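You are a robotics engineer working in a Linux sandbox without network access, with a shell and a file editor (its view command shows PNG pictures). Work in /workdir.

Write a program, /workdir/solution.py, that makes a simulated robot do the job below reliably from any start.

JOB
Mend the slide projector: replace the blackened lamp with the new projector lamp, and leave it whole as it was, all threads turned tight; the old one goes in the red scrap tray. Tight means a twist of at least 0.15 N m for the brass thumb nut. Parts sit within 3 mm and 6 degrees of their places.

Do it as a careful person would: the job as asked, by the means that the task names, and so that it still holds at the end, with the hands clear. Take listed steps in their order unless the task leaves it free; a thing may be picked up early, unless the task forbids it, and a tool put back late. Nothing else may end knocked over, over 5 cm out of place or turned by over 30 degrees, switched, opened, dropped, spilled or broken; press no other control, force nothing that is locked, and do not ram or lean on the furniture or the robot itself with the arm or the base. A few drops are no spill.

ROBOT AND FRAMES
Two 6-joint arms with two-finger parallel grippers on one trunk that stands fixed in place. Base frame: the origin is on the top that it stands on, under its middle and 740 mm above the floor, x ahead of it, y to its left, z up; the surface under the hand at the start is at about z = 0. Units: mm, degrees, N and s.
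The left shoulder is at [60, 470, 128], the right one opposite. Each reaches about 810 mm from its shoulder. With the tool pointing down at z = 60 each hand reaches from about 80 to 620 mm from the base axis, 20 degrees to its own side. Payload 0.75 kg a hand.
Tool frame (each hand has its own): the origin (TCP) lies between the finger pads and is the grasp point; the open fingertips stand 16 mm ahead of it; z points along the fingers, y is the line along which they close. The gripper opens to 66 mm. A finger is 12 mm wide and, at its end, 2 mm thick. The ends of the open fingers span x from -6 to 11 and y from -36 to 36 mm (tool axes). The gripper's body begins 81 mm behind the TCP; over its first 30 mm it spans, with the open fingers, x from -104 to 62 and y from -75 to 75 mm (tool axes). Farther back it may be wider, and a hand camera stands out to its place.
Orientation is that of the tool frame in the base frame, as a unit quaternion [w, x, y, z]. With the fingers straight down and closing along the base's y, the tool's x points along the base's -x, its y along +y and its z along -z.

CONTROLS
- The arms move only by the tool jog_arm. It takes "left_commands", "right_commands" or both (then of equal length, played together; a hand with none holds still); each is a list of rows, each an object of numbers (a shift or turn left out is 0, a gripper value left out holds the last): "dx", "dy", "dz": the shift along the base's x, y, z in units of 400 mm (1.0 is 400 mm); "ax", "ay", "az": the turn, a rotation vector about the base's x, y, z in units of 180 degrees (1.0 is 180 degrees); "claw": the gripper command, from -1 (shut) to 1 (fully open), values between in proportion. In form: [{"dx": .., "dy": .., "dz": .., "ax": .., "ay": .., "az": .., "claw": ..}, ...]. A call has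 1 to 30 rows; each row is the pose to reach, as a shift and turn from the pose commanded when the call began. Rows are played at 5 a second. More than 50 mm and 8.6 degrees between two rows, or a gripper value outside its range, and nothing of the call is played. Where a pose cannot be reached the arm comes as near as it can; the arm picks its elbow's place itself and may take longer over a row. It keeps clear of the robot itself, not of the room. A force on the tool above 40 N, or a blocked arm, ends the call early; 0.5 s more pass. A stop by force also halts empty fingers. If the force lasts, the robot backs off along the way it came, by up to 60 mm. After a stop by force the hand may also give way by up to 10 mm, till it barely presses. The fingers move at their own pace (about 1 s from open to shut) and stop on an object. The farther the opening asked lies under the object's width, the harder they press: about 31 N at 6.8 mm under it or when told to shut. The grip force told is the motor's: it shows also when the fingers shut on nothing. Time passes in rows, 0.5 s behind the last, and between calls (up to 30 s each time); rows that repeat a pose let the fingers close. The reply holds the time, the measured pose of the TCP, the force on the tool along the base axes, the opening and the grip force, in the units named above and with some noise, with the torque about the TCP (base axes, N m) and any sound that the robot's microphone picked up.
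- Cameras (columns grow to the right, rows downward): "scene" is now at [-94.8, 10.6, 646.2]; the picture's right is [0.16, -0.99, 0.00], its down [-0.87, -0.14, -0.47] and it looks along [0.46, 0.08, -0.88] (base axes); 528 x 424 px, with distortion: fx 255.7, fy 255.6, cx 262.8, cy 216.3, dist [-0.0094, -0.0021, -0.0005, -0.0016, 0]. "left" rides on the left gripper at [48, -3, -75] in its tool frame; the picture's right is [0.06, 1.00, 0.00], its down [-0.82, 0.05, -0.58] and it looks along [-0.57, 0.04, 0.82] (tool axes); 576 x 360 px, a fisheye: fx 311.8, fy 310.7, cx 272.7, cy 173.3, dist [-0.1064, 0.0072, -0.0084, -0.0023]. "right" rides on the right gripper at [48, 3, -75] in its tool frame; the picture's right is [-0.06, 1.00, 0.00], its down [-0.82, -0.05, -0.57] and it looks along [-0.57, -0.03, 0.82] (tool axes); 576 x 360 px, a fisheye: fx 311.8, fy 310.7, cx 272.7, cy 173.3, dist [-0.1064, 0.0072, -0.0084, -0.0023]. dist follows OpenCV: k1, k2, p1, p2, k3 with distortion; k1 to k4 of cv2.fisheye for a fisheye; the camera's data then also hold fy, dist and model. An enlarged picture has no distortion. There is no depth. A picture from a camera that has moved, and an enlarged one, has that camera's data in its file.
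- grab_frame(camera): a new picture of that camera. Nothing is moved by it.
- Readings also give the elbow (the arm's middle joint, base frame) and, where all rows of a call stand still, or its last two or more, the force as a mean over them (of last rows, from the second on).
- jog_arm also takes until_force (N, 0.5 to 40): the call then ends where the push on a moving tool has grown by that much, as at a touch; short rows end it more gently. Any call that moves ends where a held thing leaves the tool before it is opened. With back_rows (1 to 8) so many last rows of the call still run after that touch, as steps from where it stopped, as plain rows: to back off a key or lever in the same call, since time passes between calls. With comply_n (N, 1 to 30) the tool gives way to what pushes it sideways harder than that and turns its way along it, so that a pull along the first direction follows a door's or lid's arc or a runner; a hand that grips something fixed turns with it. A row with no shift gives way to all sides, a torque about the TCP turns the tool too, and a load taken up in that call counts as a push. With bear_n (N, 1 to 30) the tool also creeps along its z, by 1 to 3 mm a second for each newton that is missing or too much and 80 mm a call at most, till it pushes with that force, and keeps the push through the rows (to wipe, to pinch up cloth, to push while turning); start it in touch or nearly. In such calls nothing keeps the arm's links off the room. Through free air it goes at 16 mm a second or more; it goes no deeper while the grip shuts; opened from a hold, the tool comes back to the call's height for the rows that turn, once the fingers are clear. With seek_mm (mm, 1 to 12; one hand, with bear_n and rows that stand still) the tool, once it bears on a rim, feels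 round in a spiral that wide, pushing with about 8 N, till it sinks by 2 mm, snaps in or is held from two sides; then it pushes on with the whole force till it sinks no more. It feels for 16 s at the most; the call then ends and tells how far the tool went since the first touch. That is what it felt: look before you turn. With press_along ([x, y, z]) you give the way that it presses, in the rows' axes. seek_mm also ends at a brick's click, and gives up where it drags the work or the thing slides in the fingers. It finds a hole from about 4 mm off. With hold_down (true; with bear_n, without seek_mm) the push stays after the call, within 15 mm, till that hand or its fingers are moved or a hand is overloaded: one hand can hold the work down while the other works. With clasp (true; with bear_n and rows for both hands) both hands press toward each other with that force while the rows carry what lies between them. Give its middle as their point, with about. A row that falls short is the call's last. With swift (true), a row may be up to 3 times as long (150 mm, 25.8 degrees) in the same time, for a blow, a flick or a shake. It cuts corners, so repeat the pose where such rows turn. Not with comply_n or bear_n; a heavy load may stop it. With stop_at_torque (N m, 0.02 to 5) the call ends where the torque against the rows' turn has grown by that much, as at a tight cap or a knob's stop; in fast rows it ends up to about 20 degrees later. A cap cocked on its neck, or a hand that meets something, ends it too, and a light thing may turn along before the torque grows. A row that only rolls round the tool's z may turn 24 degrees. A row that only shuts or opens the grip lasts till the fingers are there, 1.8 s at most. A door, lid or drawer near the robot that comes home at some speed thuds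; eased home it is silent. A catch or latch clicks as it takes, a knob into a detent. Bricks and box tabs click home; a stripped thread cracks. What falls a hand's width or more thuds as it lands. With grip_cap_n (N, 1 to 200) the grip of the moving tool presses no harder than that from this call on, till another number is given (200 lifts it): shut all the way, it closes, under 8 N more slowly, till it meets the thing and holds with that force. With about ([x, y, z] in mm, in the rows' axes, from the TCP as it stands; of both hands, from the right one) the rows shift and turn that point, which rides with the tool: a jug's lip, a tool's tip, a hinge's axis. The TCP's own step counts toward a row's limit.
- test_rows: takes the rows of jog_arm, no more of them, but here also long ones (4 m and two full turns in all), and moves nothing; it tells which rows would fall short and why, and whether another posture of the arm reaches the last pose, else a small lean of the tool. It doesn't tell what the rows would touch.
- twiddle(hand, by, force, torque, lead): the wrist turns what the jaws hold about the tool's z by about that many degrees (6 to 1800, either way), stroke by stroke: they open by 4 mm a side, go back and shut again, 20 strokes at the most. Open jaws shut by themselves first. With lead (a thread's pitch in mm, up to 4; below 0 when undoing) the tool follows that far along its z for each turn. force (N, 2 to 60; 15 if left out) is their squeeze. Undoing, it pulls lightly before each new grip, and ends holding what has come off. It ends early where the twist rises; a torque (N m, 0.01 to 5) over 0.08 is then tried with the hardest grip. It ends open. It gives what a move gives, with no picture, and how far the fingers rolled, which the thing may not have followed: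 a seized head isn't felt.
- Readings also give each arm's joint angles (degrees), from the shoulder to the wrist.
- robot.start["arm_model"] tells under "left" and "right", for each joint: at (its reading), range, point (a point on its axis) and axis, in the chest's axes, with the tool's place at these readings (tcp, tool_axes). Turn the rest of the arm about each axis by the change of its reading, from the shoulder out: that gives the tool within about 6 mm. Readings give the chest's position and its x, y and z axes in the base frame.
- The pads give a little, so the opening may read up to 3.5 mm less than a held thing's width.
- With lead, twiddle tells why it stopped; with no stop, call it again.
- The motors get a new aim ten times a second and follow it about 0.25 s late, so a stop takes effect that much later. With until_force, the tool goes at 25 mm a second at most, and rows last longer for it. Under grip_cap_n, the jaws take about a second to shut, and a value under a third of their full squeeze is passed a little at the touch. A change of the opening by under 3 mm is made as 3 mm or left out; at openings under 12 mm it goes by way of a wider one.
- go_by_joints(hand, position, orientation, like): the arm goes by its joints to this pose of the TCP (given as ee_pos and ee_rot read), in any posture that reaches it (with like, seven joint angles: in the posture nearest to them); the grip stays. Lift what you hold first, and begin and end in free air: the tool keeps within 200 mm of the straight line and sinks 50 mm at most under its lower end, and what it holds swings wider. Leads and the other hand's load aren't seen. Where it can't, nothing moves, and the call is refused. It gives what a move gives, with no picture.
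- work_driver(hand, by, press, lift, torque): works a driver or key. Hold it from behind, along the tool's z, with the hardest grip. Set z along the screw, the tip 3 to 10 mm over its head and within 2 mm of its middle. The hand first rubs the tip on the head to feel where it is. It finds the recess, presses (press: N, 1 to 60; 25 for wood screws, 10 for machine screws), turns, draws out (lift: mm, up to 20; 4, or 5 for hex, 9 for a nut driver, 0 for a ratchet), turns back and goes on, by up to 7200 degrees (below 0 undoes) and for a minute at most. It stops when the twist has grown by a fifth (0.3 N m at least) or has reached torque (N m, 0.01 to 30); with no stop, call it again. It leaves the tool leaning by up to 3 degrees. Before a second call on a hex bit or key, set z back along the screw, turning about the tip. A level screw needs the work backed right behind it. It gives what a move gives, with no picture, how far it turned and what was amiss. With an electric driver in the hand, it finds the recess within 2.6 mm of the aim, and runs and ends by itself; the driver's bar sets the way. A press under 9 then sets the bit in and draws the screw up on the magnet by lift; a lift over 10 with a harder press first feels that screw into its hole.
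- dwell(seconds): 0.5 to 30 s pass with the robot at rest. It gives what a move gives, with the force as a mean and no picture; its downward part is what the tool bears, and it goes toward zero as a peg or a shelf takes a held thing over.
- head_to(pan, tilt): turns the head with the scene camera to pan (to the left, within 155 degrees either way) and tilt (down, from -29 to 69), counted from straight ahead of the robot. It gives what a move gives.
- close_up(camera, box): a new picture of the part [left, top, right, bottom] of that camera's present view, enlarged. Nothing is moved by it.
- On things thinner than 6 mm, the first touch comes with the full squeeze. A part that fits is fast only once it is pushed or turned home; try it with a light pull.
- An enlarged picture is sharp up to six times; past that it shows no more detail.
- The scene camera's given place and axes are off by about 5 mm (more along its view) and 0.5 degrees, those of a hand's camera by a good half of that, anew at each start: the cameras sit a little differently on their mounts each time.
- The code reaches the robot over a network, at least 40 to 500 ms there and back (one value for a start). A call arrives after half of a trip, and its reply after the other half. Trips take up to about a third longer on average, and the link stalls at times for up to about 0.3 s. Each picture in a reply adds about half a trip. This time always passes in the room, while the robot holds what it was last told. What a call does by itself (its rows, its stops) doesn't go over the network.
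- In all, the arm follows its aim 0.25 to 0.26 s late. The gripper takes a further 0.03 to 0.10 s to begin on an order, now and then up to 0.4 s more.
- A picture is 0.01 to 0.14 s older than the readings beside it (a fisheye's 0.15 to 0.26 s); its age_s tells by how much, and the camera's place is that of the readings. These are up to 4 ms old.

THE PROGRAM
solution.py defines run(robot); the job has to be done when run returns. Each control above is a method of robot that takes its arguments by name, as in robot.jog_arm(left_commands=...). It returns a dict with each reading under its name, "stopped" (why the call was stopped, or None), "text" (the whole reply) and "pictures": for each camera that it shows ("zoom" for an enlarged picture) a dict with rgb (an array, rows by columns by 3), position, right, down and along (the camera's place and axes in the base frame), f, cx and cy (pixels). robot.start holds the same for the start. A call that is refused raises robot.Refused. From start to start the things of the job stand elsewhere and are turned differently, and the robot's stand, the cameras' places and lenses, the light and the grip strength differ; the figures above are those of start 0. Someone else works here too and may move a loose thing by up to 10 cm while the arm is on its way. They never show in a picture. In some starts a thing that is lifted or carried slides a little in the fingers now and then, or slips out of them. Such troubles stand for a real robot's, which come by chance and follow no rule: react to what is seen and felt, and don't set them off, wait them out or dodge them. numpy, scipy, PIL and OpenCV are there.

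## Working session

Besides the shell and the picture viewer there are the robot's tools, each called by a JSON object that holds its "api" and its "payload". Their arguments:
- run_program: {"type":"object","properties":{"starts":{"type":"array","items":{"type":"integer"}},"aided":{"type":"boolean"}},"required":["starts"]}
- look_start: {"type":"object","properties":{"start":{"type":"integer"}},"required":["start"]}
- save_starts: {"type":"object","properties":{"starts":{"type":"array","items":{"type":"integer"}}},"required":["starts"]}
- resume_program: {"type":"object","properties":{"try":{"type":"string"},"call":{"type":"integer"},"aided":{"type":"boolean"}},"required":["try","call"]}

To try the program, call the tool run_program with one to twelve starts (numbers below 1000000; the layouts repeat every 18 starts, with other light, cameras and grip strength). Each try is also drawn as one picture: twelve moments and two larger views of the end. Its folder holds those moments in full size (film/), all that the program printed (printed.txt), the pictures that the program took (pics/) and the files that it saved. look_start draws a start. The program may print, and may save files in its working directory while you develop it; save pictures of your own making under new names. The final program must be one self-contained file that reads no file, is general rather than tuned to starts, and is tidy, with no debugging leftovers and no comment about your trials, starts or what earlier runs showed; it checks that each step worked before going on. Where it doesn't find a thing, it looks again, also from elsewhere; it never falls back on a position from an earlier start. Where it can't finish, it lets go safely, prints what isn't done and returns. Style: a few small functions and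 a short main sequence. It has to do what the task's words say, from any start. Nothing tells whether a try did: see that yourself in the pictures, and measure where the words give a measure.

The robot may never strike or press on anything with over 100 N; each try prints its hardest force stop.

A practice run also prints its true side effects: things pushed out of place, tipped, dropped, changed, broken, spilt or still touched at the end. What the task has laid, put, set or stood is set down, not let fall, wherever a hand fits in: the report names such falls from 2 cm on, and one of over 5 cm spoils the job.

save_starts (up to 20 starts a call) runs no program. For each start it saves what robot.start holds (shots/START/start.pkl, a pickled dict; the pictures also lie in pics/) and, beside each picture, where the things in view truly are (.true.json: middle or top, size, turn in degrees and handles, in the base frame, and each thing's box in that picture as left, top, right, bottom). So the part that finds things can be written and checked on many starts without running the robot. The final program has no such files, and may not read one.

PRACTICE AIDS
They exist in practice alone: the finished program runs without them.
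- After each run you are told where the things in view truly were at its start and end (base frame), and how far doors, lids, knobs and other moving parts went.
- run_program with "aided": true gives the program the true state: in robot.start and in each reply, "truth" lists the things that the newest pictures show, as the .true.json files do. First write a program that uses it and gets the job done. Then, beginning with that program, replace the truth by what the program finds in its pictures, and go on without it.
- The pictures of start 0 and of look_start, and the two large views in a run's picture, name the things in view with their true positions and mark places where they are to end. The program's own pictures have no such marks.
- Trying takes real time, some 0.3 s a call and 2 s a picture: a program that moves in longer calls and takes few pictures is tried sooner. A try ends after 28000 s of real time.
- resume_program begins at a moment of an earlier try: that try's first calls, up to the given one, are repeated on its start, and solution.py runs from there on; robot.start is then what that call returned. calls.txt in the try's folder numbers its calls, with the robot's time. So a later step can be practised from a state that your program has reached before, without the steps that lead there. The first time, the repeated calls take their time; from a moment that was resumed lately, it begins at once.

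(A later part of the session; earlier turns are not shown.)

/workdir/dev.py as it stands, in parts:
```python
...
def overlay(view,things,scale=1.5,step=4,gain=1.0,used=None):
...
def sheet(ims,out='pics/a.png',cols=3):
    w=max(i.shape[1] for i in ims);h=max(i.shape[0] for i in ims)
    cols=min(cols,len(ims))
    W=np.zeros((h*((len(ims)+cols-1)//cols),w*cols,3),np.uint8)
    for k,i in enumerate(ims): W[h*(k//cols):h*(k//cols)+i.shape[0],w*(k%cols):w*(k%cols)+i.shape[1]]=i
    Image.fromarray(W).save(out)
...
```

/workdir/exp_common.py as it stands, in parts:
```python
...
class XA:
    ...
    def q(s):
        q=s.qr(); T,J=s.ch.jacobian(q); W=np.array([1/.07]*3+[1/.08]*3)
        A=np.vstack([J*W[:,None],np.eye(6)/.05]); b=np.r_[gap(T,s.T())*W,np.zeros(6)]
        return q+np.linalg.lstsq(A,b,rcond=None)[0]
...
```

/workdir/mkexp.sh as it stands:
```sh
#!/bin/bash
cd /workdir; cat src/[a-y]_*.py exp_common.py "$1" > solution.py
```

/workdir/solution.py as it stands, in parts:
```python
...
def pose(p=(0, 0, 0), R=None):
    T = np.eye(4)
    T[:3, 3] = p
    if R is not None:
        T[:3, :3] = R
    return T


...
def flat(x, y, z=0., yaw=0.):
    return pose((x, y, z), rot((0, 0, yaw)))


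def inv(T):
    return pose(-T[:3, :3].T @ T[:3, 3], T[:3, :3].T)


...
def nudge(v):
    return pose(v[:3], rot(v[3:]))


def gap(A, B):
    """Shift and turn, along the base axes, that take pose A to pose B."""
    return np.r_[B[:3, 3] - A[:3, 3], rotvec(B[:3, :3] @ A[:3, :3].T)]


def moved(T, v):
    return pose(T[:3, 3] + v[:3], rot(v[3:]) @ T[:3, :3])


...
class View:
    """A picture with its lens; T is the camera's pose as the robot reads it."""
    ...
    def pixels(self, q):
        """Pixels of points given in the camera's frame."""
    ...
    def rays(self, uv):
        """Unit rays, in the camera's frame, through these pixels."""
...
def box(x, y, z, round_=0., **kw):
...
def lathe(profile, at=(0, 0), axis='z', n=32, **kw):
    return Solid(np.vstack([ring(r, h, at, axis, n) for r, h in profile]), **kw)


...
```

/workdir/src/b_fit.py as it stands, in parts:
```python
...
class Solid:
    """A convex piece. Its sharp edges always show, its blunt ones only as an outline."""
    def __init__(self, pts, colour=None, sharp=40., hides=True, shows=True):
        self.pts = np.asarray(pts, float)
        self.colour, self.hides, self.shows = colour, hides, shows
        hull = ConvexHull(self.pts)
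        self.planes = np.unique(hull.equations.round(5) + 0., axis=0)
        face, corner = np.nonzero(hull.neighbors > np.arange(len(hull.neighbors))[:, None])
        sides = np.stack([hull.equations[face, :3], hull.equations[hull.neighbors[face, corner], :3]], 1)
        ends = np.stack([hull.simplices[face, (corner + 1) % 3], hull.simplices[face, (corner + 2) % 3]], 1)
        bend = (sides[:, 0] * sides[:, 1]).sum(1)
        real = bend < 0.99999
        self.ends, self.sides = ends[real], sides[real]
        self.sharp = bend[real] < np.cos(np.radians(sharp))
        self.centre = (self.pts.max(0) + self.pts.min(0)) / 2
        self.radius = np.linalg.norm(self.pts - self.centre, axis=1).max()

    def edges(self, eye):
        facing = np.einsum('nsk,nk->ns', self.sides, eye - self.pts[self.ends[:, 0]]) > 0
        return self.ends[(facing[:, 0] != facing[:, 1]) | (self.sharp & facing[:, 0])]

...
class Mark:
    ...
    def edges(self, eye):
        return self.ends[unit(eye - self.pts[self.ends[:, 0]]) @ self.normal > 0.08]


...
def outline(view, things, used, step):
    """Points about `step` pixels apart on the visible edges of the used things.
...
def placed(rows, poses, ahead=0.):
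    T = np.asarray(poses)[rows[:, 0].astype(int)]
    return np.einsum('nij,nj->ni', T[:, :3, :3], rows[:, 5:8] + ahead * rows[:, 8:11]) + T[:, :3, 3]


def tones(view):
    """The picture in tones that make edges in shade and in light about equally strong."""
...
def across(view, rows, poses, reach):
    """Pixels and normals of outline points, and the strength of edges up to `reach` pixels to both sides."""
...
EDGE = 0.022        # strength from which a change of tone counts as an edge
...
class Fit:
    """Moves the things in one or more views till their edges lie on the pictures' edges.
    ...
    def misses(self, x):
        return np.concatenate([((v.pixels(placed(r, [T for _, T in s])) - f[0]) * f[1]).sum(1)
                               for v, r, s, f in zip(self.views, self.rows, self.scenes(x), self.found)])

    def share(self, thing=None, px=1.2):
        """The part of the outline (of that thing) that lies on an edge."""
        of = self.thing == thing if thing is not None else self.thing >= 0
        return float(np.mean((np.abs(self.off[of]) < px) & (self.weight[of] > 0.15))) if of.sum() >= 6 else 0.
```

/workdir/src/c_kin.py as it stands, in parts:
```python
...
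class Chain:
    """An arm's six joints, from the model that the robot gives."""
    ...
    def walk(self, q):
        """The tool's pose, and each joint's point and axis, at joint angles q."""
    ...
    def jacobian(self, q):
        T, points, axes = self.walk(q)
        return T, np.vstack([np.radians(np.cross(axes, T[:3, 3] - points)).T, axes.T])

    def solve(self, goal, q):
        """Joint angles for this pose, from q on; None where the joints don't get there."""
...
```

```bash
cd /workdir
cat > m0.py <<'E'
from dev import *
D0=dict(hx=46,hy=53,bx0=-59,bx1=191,by=56,br=5,kx=27,ky=10,kz=179,kr=3,gx0=62,gx1=72,gy=42,gz=135,gr=2,ox0=74,ox1=116,oy=33,oz=122,orr=8,cx0=64,cx1=69,cy=75,cz0=70,cz1=115,lz=90,l1r=28,l1x=148,l2r=24,l2x=172,l3r=27,l3x=191,nr=11.7,nz=180,sr=7,wr=20,wz=90,nt=193)
def model(d):
    g=type('o',(),d)
    body=[box((g.bx0,g.bx1),(-g.by,g.by),(0,34),g.br),
      box((g.gx0,g.gx1),(-g.gy,g.gy),(34,g.gz),g.gr),
      box((g.ox0,g.ox1),(-g.oy,g.oy),(34,g.oz),g.orr),
      box((g.cx0,g.cx1),(-g.cy,g.cy),(g.cz0,g.cz1)),
      lathe([(g.l1r,110),(g.l1r,g.l1x)],(0,g.lz),'x'),
      lathe([(g.l2r,140),(g.l2r,g.l2x)],(0,g.lz),'x'),
      lathe([(g.l3r,g.l2x),(g.l3r,g.l3x)],(0,g.lz),'x')]
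    hood=[box((-g.hx,g.hx),(-g.hy,g.hy),(34,162)),box((-g.kx,g.kx),(-g.ky,g.ky),(155,g.kz),g.kr)]
    nuts=[lathe([(g.nr,g.nz),(g.nr,g.nt)],(0,y)) for y in(-38,38)]+[lathe([(g.sr,162),(g.sr,g.nz)],(0,y)) for y in(-38,38)]
    return body,hood,nuts
E
python3 -c "
from m0 import *
d=pickle.load(open('runs/004_start0/data.pkl','rb'))
print(d[0]['pic']['f'],d[0]['pic']['rgb'].shape,d[0]['pic']['cx'],d[0]['pic']['cy'],[ (e['pic']['f'],e['pic']['cx'],e['pic']['cy']) for e in d[1:3]])
P=flat(146,164.5,0,-87.3)
M=model(D0)
ims=[]
for i in (2,4,5,9,14,15):
  v=View(d[i]['pic'])
  ims.append(overlay(v,[(m,inv(v.T)@P) for m in M],1))
sheet(ims)
"

```

```text
134.3 (576, 576, 3) 287.8 287.8 [(428.4, 256.5, 422.9), (428.4, 256.5, 422.9)]
```

View /workdir/pics/a.png

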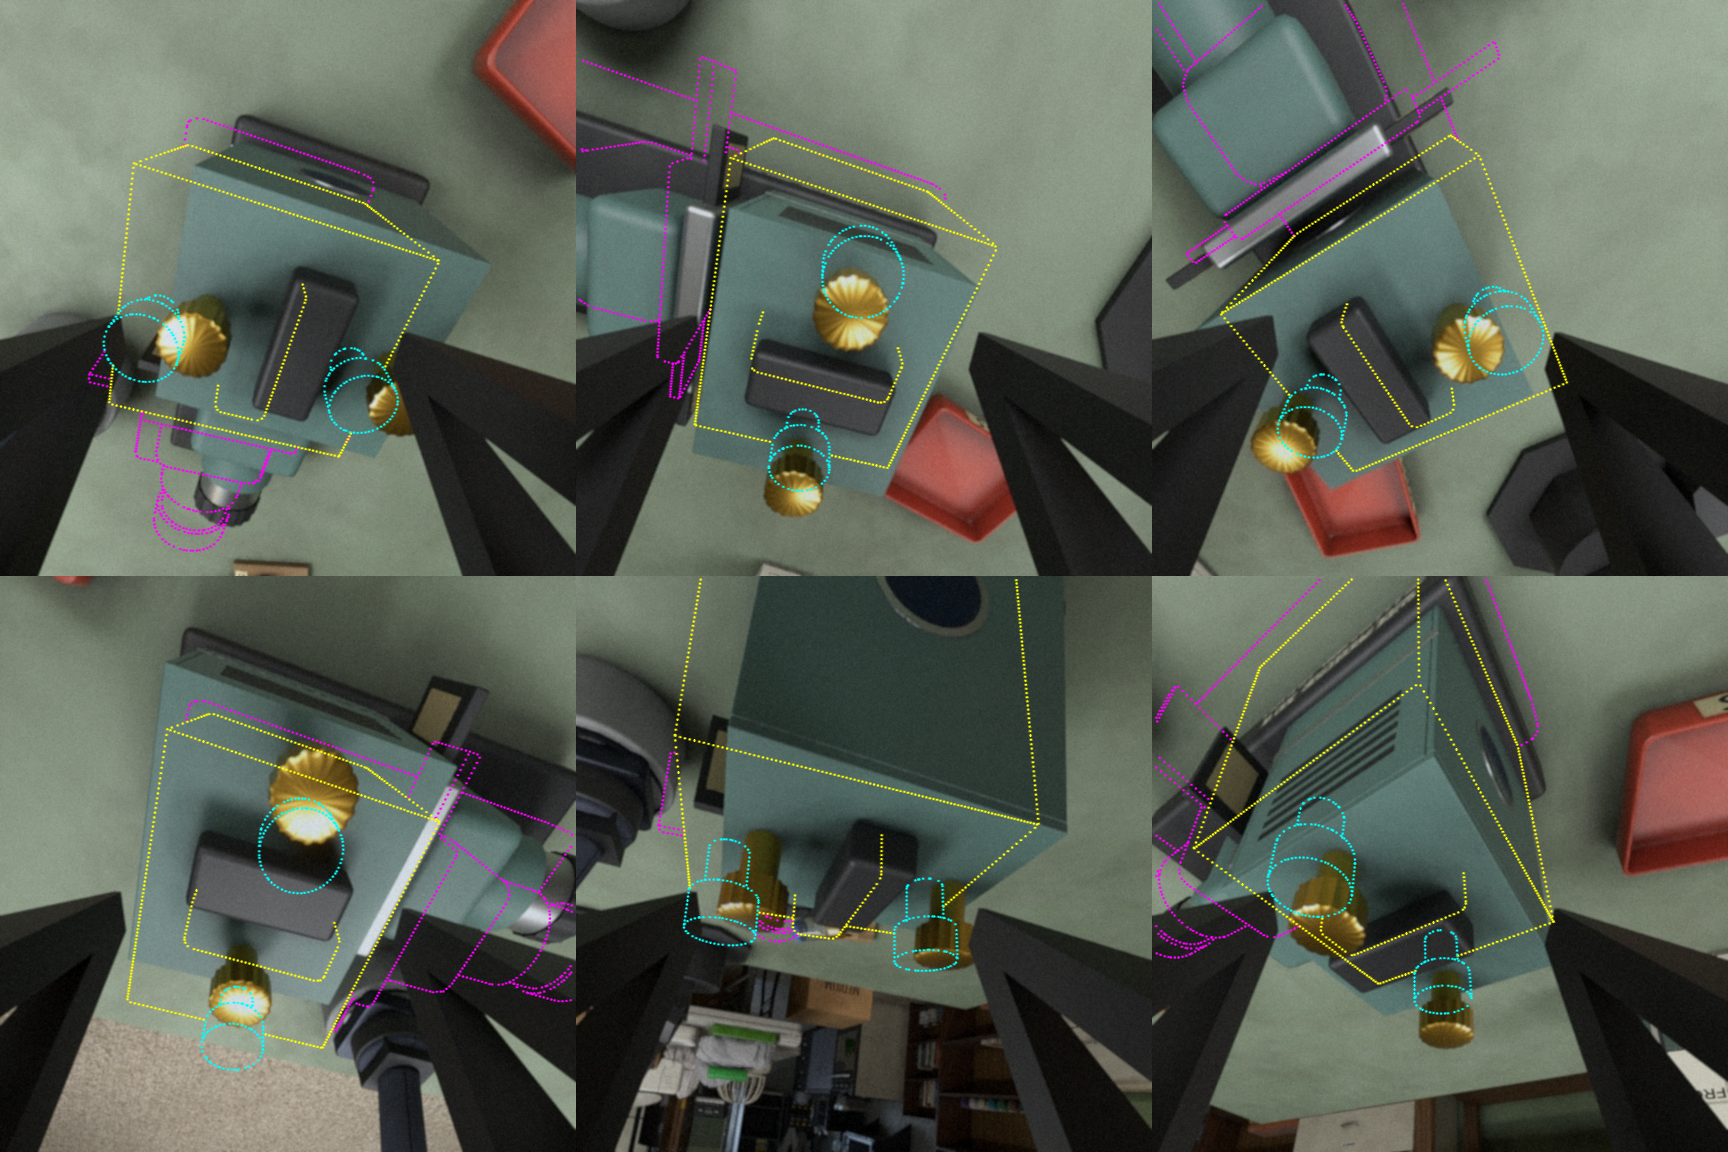

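```bash
cd /workdir; python3 - <<'E'
s=open('src/b_fit.py').read()
s=s.replace("self.planes = np.unique(hull.equations.round(5) + 0., axis=0)","self.planes = np.unique(hull.equations.round(5) + (0, 0, 0, 0.1), axis=0)")
s+='''

def shifts(view, things, used, reach, most=4):
    """The turns of the camera (about its own x and y) that best slide the outline onto edges."""
    rows = outline(view, things, used, 8)
    if len(rows) < 6:
        return [np.zeros(3)]
    uv, normal, _ = across(view, rows, [T for _, T in things], 1)
    gx, gy = (cv2.Sobel(tones(view), cv2.CV_32F, i, 1 - i) / 8 for i in (1, 0))
    way = np.round(np.arctan2(normal[:, 1], normal[:, 0]) / np.pi * 8).astype(int) % 8
    score = np.zeros((2 * reach + 1,) * 2, np.float32)
    for k in set(way):
        c, s = np.cos(k * np.pi / 8), np.sin(k * np.pi / 8)
        g = np.maximum(((c * gx + s * gy) ** 2 - 3 * (c * gy - s * gx) ** 2).sum(2), 0).astype(np.float32)
        g = np.pad(cv2.GaussianBlur(cv2.dilate(g / (g + 4 * EDGE ** 2), np.ones((3, 3))), (0, 0), 2.5), reach)
        for u, v in uv[way == k].round().astype(int):
            score += g[v:v + 2 * reach + 1, u:u + 2 * reach + 1]
    v, u = np.nonzero(score >= cv2.dilate(score, np.ones((11, 11))))
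    best = np.argsort(-score[v, u])[:most]
    a, b = view.rays(uv.mean(0) + np.column_stack([u[best], v[best]]) - reach), view.rays(uv.mean(0))
    return list(np.degrees(np.cross(a, b)))
'''
open('src/b_fit.py','w').write(s)
E
cat > ba0.py <<'E'
from m0 import *
def tool_of(e):
    r,s=e['r'],e['side']; q=r[s+'_ee_rot']; return pose(r[s+'_ee_pos'],Rotation.from_quat(list(q[1:])+list(q[:1])).as_matrix())
def fingers(w=66):
    out=[]
    for s in(-1,1):
        out.append(Solid([(x,s*(w/2+y),z) for x,y,z in[(-8,-2,18),(8,-2,18),(-8,4,18),(8,4,18),(-24,-2,-50),(24,-2,-50),(-24,30,-40),(24,30,-40)]],shows=False))
    return out
def locate(v,M,P,hand,T0=None,coarse=True):
    best=None
    T0=v.T if T0 is None else T0
    sc=lambda x:[[(m,inv(T0@nudge(x))@P) for m in M]+[hand]]
    for sh in (shifts(v,sc(np.zeros(6))[0],range(len(M)),80) if coarse else [np.zeros(3)]):
        f=Fit([v],sc,[15]*3+[6]*3,range(len(M)),x=np.r_[0,0,0,sh],steps=(10,8,6,4,3,2,1.5,1.5))
        if best is None or f.share()>best.share(): best=f
    return T0@nudge(best.x),best
if __name__=='__main__':
  out=[]
  M=model(D0)
  for s,P in((0,flat(146,164.5,0,-87.3)),(10,flat(166.4,-128.4,0,69)),(14,flat(149.7,125.2,0,2.3))):
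    d=pickle.load(open(f'runs/004_start{s}/data.pkl','rb'))
    for e in d[1:]:
        v=View(e['pic']); tool=tool_of(e); t0=time.time()
        hand=(fingers(),inv(v.T)@tool)
        T,f=locate(v,M,P,hand)
        print(s,e['tag'],gap(tool,T@inv(v.T)@tool),round(f.share(),2),round(time.time()-t0,1))
        out.append(dict(s=s,e=e,P=P,T=T,hand=inv(v.T)@tool,share=f.share()))
  pickle.dump(out,open('ba0.pkl','wb'))
E
python3 ba0.py
```

```text
0 v0 [-10.89  -2.49   1.5   -2.02   4.23  -0.85] 0.5 0.3
0 v1 [-12.07  -2.24   2.53  -2.04   3.55  -0.1 ] 0.48 0.3
0 v2 [-8.33 -1.62  1.77 -1.9   5.48 -0.06] 0.56 0.3
0 v3 [-7.72  0.78  1.36 -1.85  4.81 -0.31] 0.63 0.3
0 v4 [-8.69  5.05  3.46 -3.98  4.03 -0.3 ] 0.62 0.3
0 v5 [-2.17  0.14  2.6  -2.04  6.5   0.05] 0.49 0.3
0 v6 [-10.87  -2.79   2.77  -2.25   4.17  -0.2 ] 0.55 0.3
0 v7 [-9.5  -1.93  2.78 -2.5   4.68 -0.22] 0.55 0.3
0 v8 [-8.77  0.74  2.91 -3.03  5.3  -0.13] 0.57 0.3
0 v9 [-7.35  2.86  3.06 -3.61  5.26  0.15] 0.57 0.3
0 v10 [-12.95   3.95   1.31  -4.25   2.91  -1.19] 0.52 0.3
0 v11 [-11.36  -2.16   1.71  -1.95   4.32  -0.22] 0.57 0.3
0 v12 [-10.75  -0.48   4.    -1.87   4.01  -0.16] 0.54 0.3
0 v13 [-7.65  1.63  5.1  -1.51  3.82  0.15] 0.64 0.3
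0 v14 [-11.63   5.01  -1.06   1.26   4.68   0.05] 0.56 0.3
0 v15 [-5.54 -3.68 10.09 -3.75  2.83  0.54] 0.6 0.3
0 v16 [-6.8  -5.1   7.8  -3.86  3.48  0.2 ] 0.54 0.3
0 v17 [-11.53   1.73  -4.19  -0.25   5.22  -0.32] 0.59 0.3
0 v18 [-10.07  -2.48   0.29  -2.17   4.54  -0.21] 0.58 0.3
0 v19 [-11.1   -2.21   2.16  -2.09   4.27  -0.13] 0.55 0.3
10 v0 [-7.46  0.07 -0.52  0.73  0.96  2.15] 0.6 0.3
10 v1 [-8.21  1.23 -1.19  0.35  0.88  2.  ] 0.52 0.3
10 v2 [-4.5  -1.69 -2.14  0.62  1.75  1.99] 0.62 0.3
10 v3 [-1.78 -3.9  -0.19  1.44  0.31  1.97] 0.57 0.3
10 v4 [ 0.58 -0.43  0.16  1.   -0.15  2.29] 0.6 0.3
10 v5 [-1.86 -4.26 -0.49  1.38  0.51  2.12] 0.68 0.3
10 v6 [-8.28  1.19 -1.9   0.16  1.04  2.03] 0.54 0.3
10 v7 [-6.51  3.99 -1.49  0.52  1.97  2.14] 0.61 0.3
10 v8 [-6.29  6.09 -0.93  0.81  0.38  2.15] 0.6 0.3
10 v9 [-1.7   5.33 -0.25  1.08  0.51  1.22] 0.49 0.3
10 v10 [-7.04  5.43 -0.93  0.84  0.1   2.51] 0.56 0.3
10 v11 [-8.17  1.24 -0.86  0.37  0.93  2.05] 0.55 0.3
10 v12 [-7.39  1.68 -0.76 -0.2   0.12  1.75] 0.59 0.3
10 v13 [-6.77  1.46 -0.52 -0.58 -0.65  1.05] 0.78 0.3
10 v14 [-4.   -0.77 -0.48  1.36  0.03  1.66] 0.64 0.3
10 v15 [-8.15  3.64 -3.34 -0.91  0.42  1.57] 0.66 0.3
10 v16 [-7.71 -0.02 -3.9  -0.81  1.38  2.03] 0.56 0.3
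10 v17 [-5.76  1.45  0.62  1.59  1.42  1.86] 0.51 0.3
10 v18 [-7.86  0.47 -0.86  0.6   1.54  2.04] 0.6 0.3
10 v19 [-8.05  1.15 -1.38  0.25  1.02  1.99] 0.51 0.3
14 v0 [ 2.59  4.02 -0.88  1.55 -1.5   1.87] 0.6 0.3
14 v1 [ 4.71  3.33 -1.32  1.94 -1.06  1.57] 0.53 0.3
14 v2 [ 8.24  4.46 -2.85  1.61  0.35  1.51] 0.59 0.3
14 v3 [ 8.64  5.46 -2.27  1.79  0.09  1.47] 0.54 0.3
14 v4 [ 7.71  7.91 -2.24  0.84  0.49  1.4 ] 0.64 0.3
14 v5 [ 8.05  5.08 -1.92  1.98 -0.1   1.47] 0.58 0.3
14 v6 [ 5.15  3.38 -1.77  1.85 -0.34  1.5 ] 0.53 0.3
14 v7 [ 2.56  5.23 -1.12  0.75 -1.12  1.62] 0.59 0.3
14 v8 [ 0.43  6.05 -1.81  1.02 -1.27  1.48] 0.61 0.3
14 v9 [ 2.85  5.71 -0.71  2.05 -0.51  1.33] 0.71 0.3
14 v10 [-0.78  5.92 -1.05  1.19 -1.6   1.12] 0.59 0.3
14 v11 [ 4.24  3.74 -0.92  1.84 -1.46  1.68] 0.56 0.3
14 v12 [ 4.22  3.27 -3.11  2.14 -0.79  1.7 ] 0.48 0.3
14 v13 [ 4.45  4.23  7.21 -3.8  -2.24  2.11] 0.45 0.3
14 v14 [10.06  4.04 -2.34  1.33  0.24  1.77] 0.58 0.3
14 v15 [ 1.67  3.27 -2.1   2.21  0.41  1.22] 0.62 0.3
14 v16 [ 2.93  4.4  -0.23  1.5  -0.85  1.09] 0.69 0.3
14 v17 [ 7.97  3.03 -2.01  1.62 -0.09  1.59] 0.58 0.3
14 v18 [ 3.99  3.65 -0.24  1.64 -1.64  1.41] 0.64 0.3
14 v19 [ 4.43  3.61 -1.26  1.77 -1.39  1.62] 0.54 0.3
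```

```bash
cd /workdir; cat > batool.py <<'E'
from dev import *
def repoint(rows,things):
    out=rows.copy()
    for k in np.unique(rows[:,0]).astype(int):
        for j in np.unique(rows[rows[:,0]==k,1]).astype(int):
            m=(rows[:,0]==k)&(rows[:,1]==j); p=things[k][0][j].pts
            a,b=p[rows[m,2].astype(int)],p[rows[m,3].astype(int)]
            out[m,5:8]=a+rows[m,4:5]*(b-a)
    return out
def ba(model,D,free,obs,steps=(5,4,3,2,2,1.5,1.5),sig=3.,verbose=True):
    """obs: list of dict(view, scene(M,x)->things, spread, used, x)"""
    D=dict(D); D00=dict(D)
    for px in steps:
        M=model(D); Ms=[model({**D,k:D[k]+.02}) for k in free]
        H=np.eye(len(free))/sig**2; g=-np.array([D[k]-D00[k] for k in free])/sig**2; keep=[];sh=[]
        for o in obs:
            v=o['view']; sc=lambda x:[o['scene'](M,x)]
            f=Fit([v],sc,o['spread'],o['used'],x=o['x'],steps=(px,px) )
            o['x']=f.x; o['fit']=f; sh.append(f.share())
            if f.share()<o.get('min',.2): continue
            off=f.misses(f.x); n=len(f.x)
            Jx=np.column_stack([(f.misses(f.x+d)-off)/.01 for d in .01*np.eye(n)])
            Jd=[]
            for m in Ms:
                th=o['scene'](m,f.x); r=repoint(f.rows[0],th)
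                Jd.append((((v.pixels(placed(r,[T for _,T in th]))-f.found[0][0])*f.found[0][1]).sum(1)-off)/.02)
            Jd=np.array(Jd).T
            w=f.weight/(1+(off/(.5*px))**2)/4
            A=Jx.T@(Jx*w[:,None])+np.diag(np.array(o['spread'],float)**-2); B=Jx.T@(Jd*w[:,None])
            AiB=np.linalg.solve(A,B)
            H+=Jd.T@(Jd*w[:,None])-B.T@AiB
            g-=Jd.T@(w*off)-AiB.T@(Jx.T@(w*off)+f.x/np.array(o['spread'],float)**2)
        d=np.linalg.solve(H,g)*1.5
        for k,x in zip(free,d): D[k]=round(float(D[k]+x),2)
        if verbose: print(px,round(np.mean(sh),3),round(np.abs(d).max(),2))
    sd=np.sqrt(np.diag(np.linalg.inv(H)))
    print(' '.join(f'{k}={D[k]}({s:.2f})' for k,s in zip(free,sd)))
    return D
def show(model,D,obs,idx,cols=3,scale=1,gain=1.2,out='pics/a.png'):
    M=model(D); sheet([overlay(obs[i]['view'],obs[i]['scene'](M,obs[i]['x']),scale,gain=gain) for i in idx],out,cols)
E
cat > ba1.py <<'E'
from batool import *
from ba0 import *
out=pickle.load(open('ba0.pkl','rb'))
obs=[]
for o in out:
    v=View(o['e']['pic'])
    obs.append(dict(view=v,scene=lambda M,x,o=o:[(m,inv(o['T']@nudge(x))@o['P']) for m in M]+[(fingers(),o['hand'])],spread=[15]*3+[6]*3,used=[0,1,2],x=np.zeros(6)))
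D=ba(model,D0,[k for k in D0 if k not in('wr','wz','kz')],obs,steps=(10,8,8,6,6,5,4,3,3,2,2,1.5))
print(D)
show(model,D,obs,[3,4,8,9,29,34])
E
time python3 ba1.py
```

```text
10 0.442 10.59
8 0.67 4.29
8 0.79 6.07
6 0.855 3.12
6 0.865 3.32
5 0.877 2.77
4 0.888 1.74
3 0.897 0.35
3 0.898 0.12
2 0.902 0.2
2 0.903 0.13
1.5 0.904 0.12
hx=46.86(0.02) hy=52.95(0.02) bx0=-58.53(0.06) bx1=190.56(0.19) by=58.53(0.05) br=3.87(0.20) kx=27.84(0.05) ky=11.94(0.04) kr=2.6(0.11) gx0=59.07(0.07) gx1=72.08(0.07) gy=44.97(0.14) gz=125.34(0.25) gr=2.81(0.34) ox0=72.16(0.09) ox1=116.05(0.10) oy=36.0(0.06) oz=119.89(0.15) orr=7.53(0.20) cx0=62.3(0.06) cx1=67.96(0.06) cy=74.73(0.06) cz0=63.84(0.29) cz1=111.58(0.13) lz=83.96(0.19) l1r=26.86(0.07) l1x=164.02(0.24) l2r=24.84(0.09) l2x=185.99(0.24) l3r=24.71(0.11) l3x=186.08(0.27) nr=11.69(0.01) nz=181.48(0.07) sr=6.54(0.03) nt=192.97(0.04)
{'hx': 46.86, 'hy': 52.95, 'bx0': -58.53, 'bx1': 190.56, 'by': 58.53, 'br': 3.87, 'kx': 27.84, 'ky': 11.94, 'kz': 179, 'kr': 2.6, 'gx0': 59.07, 'gx1': 72.08, 'gy': 44.97, 'gz': 125.34, 'gr': 2.81, 'ox0': 72.16, 'ox1': 116.05, 'oy': 36.0, 'oz': 119.89, 'orr': 7.53, 'cx0': 62.3, 'cx1': 67.96, 'cy': 74.73, 'cz0': 63.84, 'cz1': 111.58, 'lz': 83.96, 'l1r': 26.86, 'l1x': 164.02, 'l2r': 24.84, 'l2x': 185.99, 'l3r': 24.71, 'l3x': 186.08, 'nr': 11.69, 'nz': 181.48, 'sr': 6.54, 'wr': 20, 'wz': 90, 'nt': 192.97}
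real	0m34.130s
user	0m47.775s
sys	0m0.376s
```

View /workdir/pics/a.png

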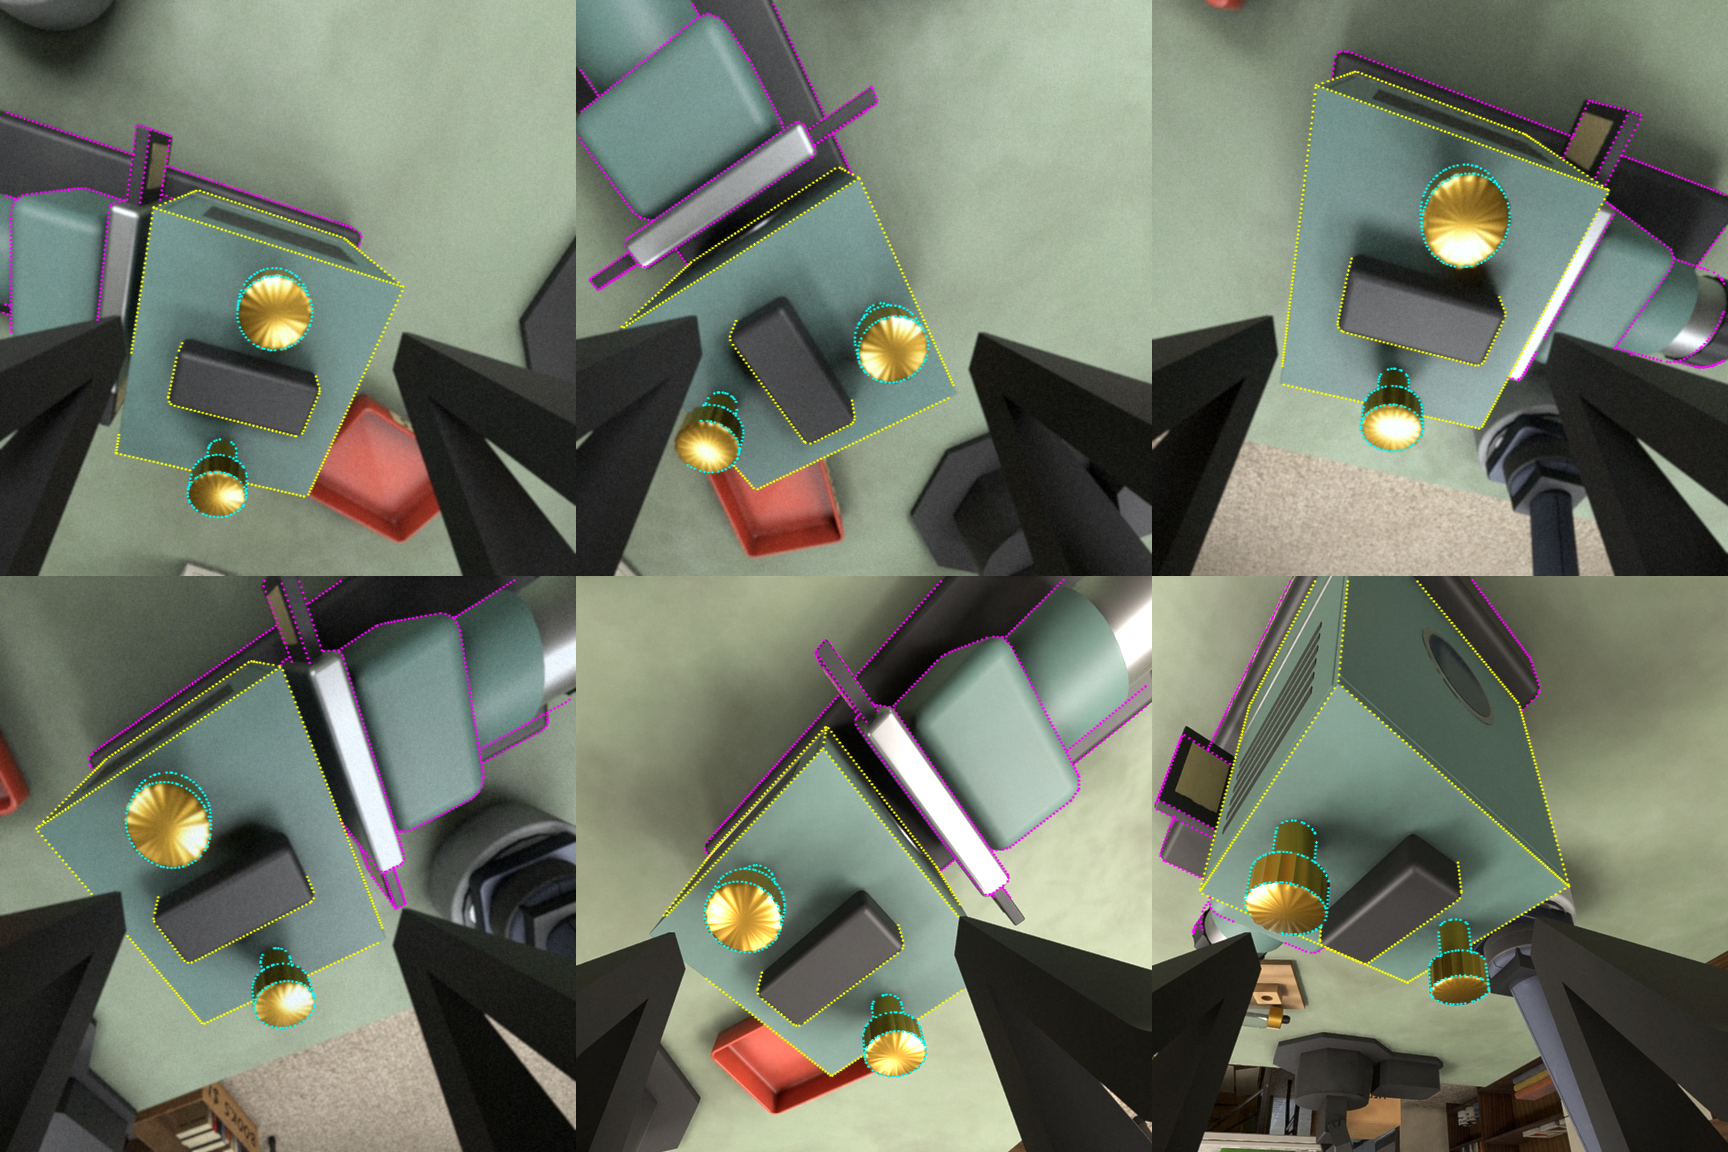

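```bash
cd /workdir; cat > ba2.py <<'E'
from batool import *
from ba0 import *
D=dict(D0,hx=47,hy=53,bx0=-59,bx1=191,by=59,br=4,kx=28,ky=12,kr=3,gx0=59,gx1=72,gy=45,gz=125,gr=2.5,ox0=72,ox1=116,oy=36,oz=120,orr=8,cx0=62.2,cx1=68,cy=75,cz0=64,cz1=111.6,lz=84,l1r=27,l1x=146,l2r=23,l2x=170,l3r=25,l3x=186,nr=11.8,nz=181.5,sr=6.5,nt=193)
out=pickle.load(open('ba0.pkl','rb'))
obs=[]
for o in out:
    v=View(o['e']['pic']); M=model(D)
    o['T'],f=locate(v,M,o['P'],(fingers(),o['hand']))
    obs.append(dict(view=v,scene=lambda M,x,o=o:[(m,inv(o['T']@nudge(x))@o['P']) for m in M]+[(fingers(),o['hand'])],spread=[15]*3+[6]*3,used=[0,1,2],x=np.zeros(6)))
D=ba(model,D,[k for k in D0 if k not in('wr','wz')],obs,steps=(6,5,4,3,2,2,1.5),verbose=False)
for o,b in zip(out,obs): o['T']=o['T']@nudge(b['x']); o['cov']=b['fit'].cov; o['share']=b['fit'].share()
pickle.dump(out,open('ba2.pkl','wb'))
print(np.array([o['share'] for o in out])); print(np.sqrt(np.diag(out[1]['cov'])))
E
python3 ba2.py
cat > err0.py <<'E'
from dev import *
from ba0 import tool_of
from scipy.optimize import least_squares
out=pickle.load(open('ba2.pkl','rb'))
for s in (0,10,14):
    st=pickle.load(open(f'shots/{s}/start.pkl','rb'))
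    O=[o for o in out if o['s']==s and o['share']>.7]; side=O[0]['e']['side']; ch=Chain(st,side)
    Mn=np.array([gap(np.eye(4),inv(o['hand'])) for o in O]); print('mount',Mn.mean(0),Mn.std(0))
    M0=moved(np.eye(4),Mn.mean(0))
    for o in O:
        o['q']=np.array(o['e']['r'][side+'_joint angles'])[ch.real]; o['cam']=View(o['e']['pic']).T
    def res(x,o):
        T,J=ch.jacobian(o['q'])
        d=gap(T,ch.walk(o['q']+x[:6])[0])
        cam=moved(o['cam']@inv(M0),d)@M0@nudge(x[6:12])
        P=o['P']@flat(*x[12:14],0,x[14])
        return gap(cam@inv(M0),P@inv(o['P'])@o['T']@inv(M0))
    W=np.array([1,1,1,2,2,2])
    r=least_squares(lambda x:np.concatenate([res(x,o)*W for o in O]+[x/np.array([3]*6+[3]*3+[.5]*3+[.5,.5,.5])]),np.zeros(15))
    print(s,r.x)
    for o in O:
        e=res(r.x,o); T,J=ch.jacobian(o['q'])
        print(o['e']['tag'],o['q'].round(0),e,np.linalg.solve(J,e))
E
python3 err0.py
```

```text
hx=46.88(0.02) hy=52.98(0.02) bx0=-58.57(0.06) bx1=190.71(0.19) by=58.57(0.05) br=3.93(0.19) kx=27.93(0.05) ky=11.98(0.04) kz=179.51(0.09) kr=3.19(0.15) gx0=59.13(0.07) gx1=72.08(0.07) gy=44.92(0.14) gz=125.2(0.24) gr=2.49(0.32) ox0=72.21(0.09) ox1=116.1(0.09) oy=36.02(0.06) oz=119.86(0.15) orr=7.48(0.20) cx0=62.32(0.06) cx1=67.96(0.06) cy=74.75(0.06) cz0=63.76(0.27) cz1=111.67(0.12) lz=83.8(0.16) l1r=27.08(0.07) l1x=146.36(0.14) l2r=23.99(0.10) l2x=166.97(0.19) l3r=24.82(0.07) l3x=186.22(0.23) nr=11.69(0.01) nz=181.5(0.07) sr=6.53(0.03) nt=193.04(0.04)
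[0.9  0.92 0.89 0.9  0.87 0.84 0.92 0.9  0.91 0.85 0.91 0.93 0.89 0.89 0.9  0.9  0.91 0.91 0.92 0.92 0.95 0.91 0.96 0.97 0.87 0.94 0.94 0.94 0.92 0.91 0.89 0.94 0.95 0.96 0.94 0.94 0.92 0.97 0.95
 0.91 0.95 0.93 0.93 0.96 0.95 0.95 0.91 0.91 0.94 0.91 0.92 0.94 0.88 0.87 0.92 0.82 0.84 0.93 0.97 0.94]
[0.29 0.19 0.18 0.05 0.08 0.09]
mount [ 47.56  -3.   -77.31 -28.1  -26.44  83.51] [0.57 0.57 0.44 0.13 0.13 0.16]
0 [-1.52 -1.12  1.21  5.   -1.15 -1.45 -1.05  2.68 -3.2  -0.12 -0.07  0.03  0.96  0.19  0.12]
v0 [ 74. -12.  91.   0. 101.   1.] [-0.05  0.34  0.03  0.   -0.03  0.04] [ 0.01 -0.07  0.06 -0.03 -0.    0.05]
v1 [ 74. -12. 101.   0.  91.  -0.] [-0.23  0.04  0.19 -0.   -0.06  0.  ] [ 0.08 -0.03 -0.01 -0.05  0.02  0.08]
v2 [ 77. -12. 101.  -1.  91.  48.] [-0.11 -0.07 -0.44  0.01 -0.02  0.06] [ 0.03  0.01  0.07 -0.02 -0.08  0.1 ]
v3 [79. -8. 96. -1. 92. 95.] [-0.04  0.17 -0.58  0.01  0.05  0.02] [-0.03 -0.02  0.13  0.05 -0.09 -0.01]
v4 [ 78.  -4.  93.  -1.  92. 138.] [-0.33  0.38 -0.58 -0.07 -0.06 -0.01] [ 0.07 -0.14  0.27 -0.04 -0.21  0.06]
v5 [ 78.  -5.  86.   1. 101.  95.] [ 0.24  0.97 -0.83 -0.13  0.07  0.02] [-0.13 -0.27  0.46  0.09 -0.3  -0.1 ]
v6 [ 73. -11.  99.   2.  94.  -1.] [-0.01 -0.03 -0.07 -0.02 -0.03  0.01] [ 0.02 -0.01  0.02 -0.02 -0.04  0.02]
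v7 [ 70. -11. 100.   1.  91. -50.] [ 0.4  -0.03 -0.02 -0.04 -0.02 -0.05] [-0.07  0.    0.   -0.01 -0.05 -0.11]
v8 [ 70.  -8.  97.   0.  91. -94.] [ 0.23  0.1  -0.26 -0.1   0.09 -0.02] [-0.12 -0.04  0.1   0.11 -0.11 -0.14]
v9 [  70.   -4.   93.    1.   92. -138.] [ 0.17  0.39 -0.72 -0.1   0.08 -0.03] [-0.11 -0.11  0.26  0.11 -0.22 -0.14]
v10 [ 70.  -5.  85.  -1. 101. -95.] [-0.07  0.37 -0.57 -0.06  0.04 -0.02] [-0.04 -0.12  0.24  0.05 -0.16 -0.05]
v11 [ 76. -11.  99.  -2.  94.   1.] [-0.21 -0.07  0.15 -0.03 -0.04  0.03] [ 0.07 -0.02 -0.01 -0.03 -0.    0.09]
v12 [ 75. -29. 118.  -0.  72.   1.] [-0.23  0.27  1.03  0.05  0.04 -0.06] [ 0.   -0.02 -0.2   0.05  0.28 -0.06]
v13 [ 74. -45. 137.   1.  48.  -1.] [-0.35  0.09  2.16  0.25  0.14 -0.12] [-0.05  0.11 -0.58  0.2   0.75 -0.21]
v14 [ 96. -24. 117. -23.  76.  65.] [-1.17 -0.01  0.88  0.   -0.06  0.12] [ 0.36  0.05 -0.19 -0.13  0.33  0.4 ]
v15 [ 53. -23. 116.  23.  78. -63.] [ 0.95  0.4   0.77 -0.03  0.07 -0.22] [-0.33  0.11 -0.21  0.15  0.33 -0.47]
v16 [ 58. -10. 100.  18.  96. -16.] [ 0.83  0.51 -0.34 -0.08  0.06 -0.12] [-0.23  0.01  0.08  0.05  0.   -0.37]
v17 [ 91. -10. 100. -19.  96.  15.] [-0.99 -0.12 -0.11 -0.07 -0.03  0.16] [ 0.2   0.02  0.01 -0.    0.02  0.37]
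v18 [ 75.  -2.  89.  -1. 106.   1.] [ 0.25  0.09 -1.03 -0.07 -0.03  0.04] [-0.04 -0.06  0.26 -0.01 -0.27 -0.  ]
v19 [ 74. -12. 100.   0.  92.  -0.] [-0.23  0.03 -0.18 -0.01 -0.05  0.01] [ 0.07 -0.03  0.07 -0.04 -0.06  0.08]
mount [ 47.78   2.3  -75.14 -26.91 -28.56  90.19] [0.62 0.73 0.5  0.13 0.15 0.13]
10 [-0.01 -0.02 -0.08  1.06 -0.18 -2.25  3.77 -2.99 -1.95 -0.03  0.02 -0.18  0.29 -0.04  0.38]
v0 [ 72.  -4.  83.   0. 102.   0.] [ 0.28 -0.1   0.45  0.01  0.03  0.02] [-0.07  0.02 -0.11  0.03  0.09 -0.08]
v1 [73. -4. 93.  0. 91. -0.] [-0.    0.03  0.14  0.04  0.04 -0.03] [-0.03 -0.01 -0.01  0.05  0.    0.  ]
v2 [ 70.  -4.  93.   1.  91. -48.] [ 0.18 -0.12 -0.13  0.1   0.1   0.  ] [-0.11 -0.05  0.08  0.13 -0.09 -0.11]
v3 [ 68.   0.  87.   1.  93. -94.] [ 0.03 -0.23  0.09 -0.02 -0.02  0.03] [-0.   -0.03  0.02 -0.03  0.02 -0.03]
v4 [  69.    4.   83.    1.   94. -138.] [-0.04 -0.37 -0.39  0.13  0.01 -0.13] [-0.05 -0.16  0.28  0.06 -0.24  0.08]
v5 [ 70.   2.  77.  -1. 102. -94.] [-0.07 -0.09 -0.03  0.01 -0.05  0.01] [ 0.03 -0.04  0.06 -0.04 -0.04  0.02]
v6 [74. -4. 91. -2. 94.  1.] [-0.06 -0.09 -0.03  0.01  0.05  0.01] [-0.02 -0.02  0.02  0.05 -0.   -0.03]
v7 [76. -4. 92. -1. 92. 48.] [-0.02 -0.16 -0.43  0.06 -0.15  0.02] [ 0.07 -0.09  0.19 -0.13 -0.19  0.05]
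v8 [77. -1. 89. -1. 92. 94.] [-0.28  0.25 -0.39  0.01 -0.15 -0.04] [ 0.13  0.    0.07 -0.14 -0.12  0.17]
v9 [ 76.   4.  83.  -1.  93. 138.] [-0.28 -0.03 -0.22  0.   -0.13  0.07] [ 0.11 -0.05  0.1  -0.13 -0.09  0.03]
v10 [ 76.   2.  76.   1. 102.  95.] [ 0.06 -0.15 -0.02  0.05  0.03 -0.03] [-0.04 -0.05  0.07  0.04 -0.05 -0.  ]
v11 [72. -4. 91.  2. 94. -1.] [ 0.02 -0.1   0.16  0.04  0.05 -0.01] [-0.05 -0.03  0.01  0.06  0.   -0.03]
v12 [ 72. -22. 112.   0.  70.  -1.] [ 0.16  0.04  0.37 -0.08 -0.07 -0.02] [ 0.04  0.05 -0.12 -0.11  0.12  0.07]
v13 [ 73. -36. 132.  -0.  44.   0.] [-0.09  0.2   0.7  -0.4  -0.14 -0.2 ] [ 0.42  0.2  -0.4  -0.85  0.54  0.92]
v14 [ 54. -17. 111.  23.  74. -62.] [ 0.21 -0.1   0.23  0.02 -0.05 -0.01] [-0.03 -0.02 -0.03 -0.03  0.01 -0.02]
v15 [ 91. -16. 110. -23.  75.  61.] [-0.51  0.22 -0.11 -0.13 -0.13 -0.06] [ 0.2   0.14 -0.09 -0.17  0.18  0.22]
v16 [ 88.  -2.  92. -19.  96.  14.] [-0.27 -0.17 -0.21 -0.05 -0.04  0.  ] [ 0.06 -0.    0.06 -0.03  0.02  0.06]
v17 [ 58.  -2.  91.  19.  96. -13.] [ 0.14 -0.11  0.19  0.12  0.04 -0.05] [-0.09 -0.07  0.06  0.09 -0.06 -0.05]
v18 [ 72.   6.  79.   0. 108.  -1.] [-0.03  0.15 -0.41  0.08  0.07  0.05] [-0.03 -0.02  0.09  0.07 -0.13 -0.08]
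v19 [73. -4. 92. -0. 92. -0.] [ 0.01 -0.07  0.01  0.02  0.04 -0.01] [-0.03 -0.02  0.02  0.05 -0.01 -0.02]
mount [ 47.62  -2.86 -77.41 -28.11 -26.56  83.63] [0.62 0.45 0.47 0.17 0.17 0.11]
14 [-0.95  0.13  0.18 -0.2   1.23  1.03 -0.26  1.49  0.45 -0.08  0.03 -0.01 -0.18  0.41  0.54]
v0 [ 75.  -4.  84.   0. 101.   0.] [ 0.07 -0.04 -0.03  0.11  0.04 -0.  ] [-0.02  0.09 -0.09  0.01  0.12 -0.01]
v1 [75. -5. 93.  0. 92.  0.] [ 0.27 -0.37  0.16  0.1   0.06 -0.03] [-0.05  0.16 -0.21  0.03  0.16 -0.07]
v2 [79. -4. 93. -1. 92. 48.] [-0.12 -0.3  -0.04  0.04 -0.11 -0.03] [ 0.1   0.06 -0.06 -0.11  0.02  0.07]
v3 [80. -0. 88. -1. 92. 94.] [ 0.25 -0.27  0.33  0.06  0.   -0.05] [-0.03  0.1  -0.18 -0.01  0.14 -0.09]
v4 [ 79.   3.  84.  -1.  93. 138.] [ 0.2  -0.28  0.55  0.06  0.12  0.  ] [-0.08  0.12 -0.26  0.11  0.22 -0.07]
v5 [ 79.   2.  76.   1. 102.  95.] [ 0.08 -0.1   0.25  0.07 -0.03 -0.05] [ 0.02  0.08 -0.14 -0.05  0.13 -0.04]
v6 [74. -4. 92.  2. 95. -1.] [ 0.06 -0.35  0.14  0.13  0.02 -0.02] [ 0.02  0.15 -0.19 -0.02  0.17 -0.  ]
v7 [ 72.  -4.  92.   1.  92. -49.] [-0.37 -0.36  0.12  0.12 -0.16  0.01] [ 0.19  0.08 -0.12 -0.19  0.09  0.19]
v8 [ 71.  -0.  88.   1.  92. -94.] [-0.1  -0.04 -0.16 -0.12  0.01  0.02] [-0.01 -0.08  0.12  0.04 -0.16  0.01]
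v9 [  72.    3.   84.    1.   93. -138.] [-0.13 -0.43  0.23  0.03  0.05 -0.06] [ 0.02  0.11 -0.18  0.04  0.12 -0.03]
v10 [ 72.   2.  76.  -1. 102. -95.] [-0.02  0.25  0.06 -0.08 -0.04  0.03] [-0.   -0.11  0.13 -0.02 -0.11  0.02]
v11 [76. -4. 92. -2. 94.  1.] [ 0.18  0.06  0.23  0.04  0.03 -0.01] [-0.04  0.03 -0.08  0.02  0.09 -0.06]
v12 [ 76. -22. 112.  -1.  70.   1.] [ 0.15  0.3  -0.47 -0.07  0.18 -0.04] [-0.21 -0.06  0.14  0.27 -0.11 -0.26]
v13 [ 75. -36. 132.   1.  44.  -1.] [-0.26  0.15 -1.09 -0.15  0.33 -0.04] [-0.28 -0.05  0.26  0.69 -0.27 -0.51]
v14 [ 94. -17. 111. -23.  74.  63.] [ 0.47  0.28 -0.32 -0.18  0.08 -0.02] [-0.14 -0.17  0.22  0.07 -0.28 -0.06]
v15 [ 57. -16. 110.  23.  75. -61.] [-0.26 -0.11 -0.55  0.03  0.09 -0.09] [ 0.01  0.06  0.05  0.08 -0.01 -0.1 ]
v16 [ 60.  -3.  92.  19.  96. -15.] [-0.54 -0.07  0.06  0.01 -0.23 -0.03] [ 0.2  -0.1   0.05 -0.2  -0.11  0.14]
v17 [ 90.  -3.  92. -19.  96.  13.] [ 0.43  0.34 -0.1  -0.21 -0.08  0.02] [-0.03 -0.19  0.24 -0.07 -0.25  0.08]
v18 [ 76.   5.  80.  -1. 107.   1.] [ 0.09  0.04  0.47 -0.14 -0.05 -0.06] [-0.   -0.09  0.01 -0.03 -0.06 -0.06]
v19 [76. -4. 93.  0. 92.  0.] [ 0.34 -0.29  0.19  0.1   0.06 -0.04] [-0.06  0.14 -0.2   0.03  0.16 -0.1 ]
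```

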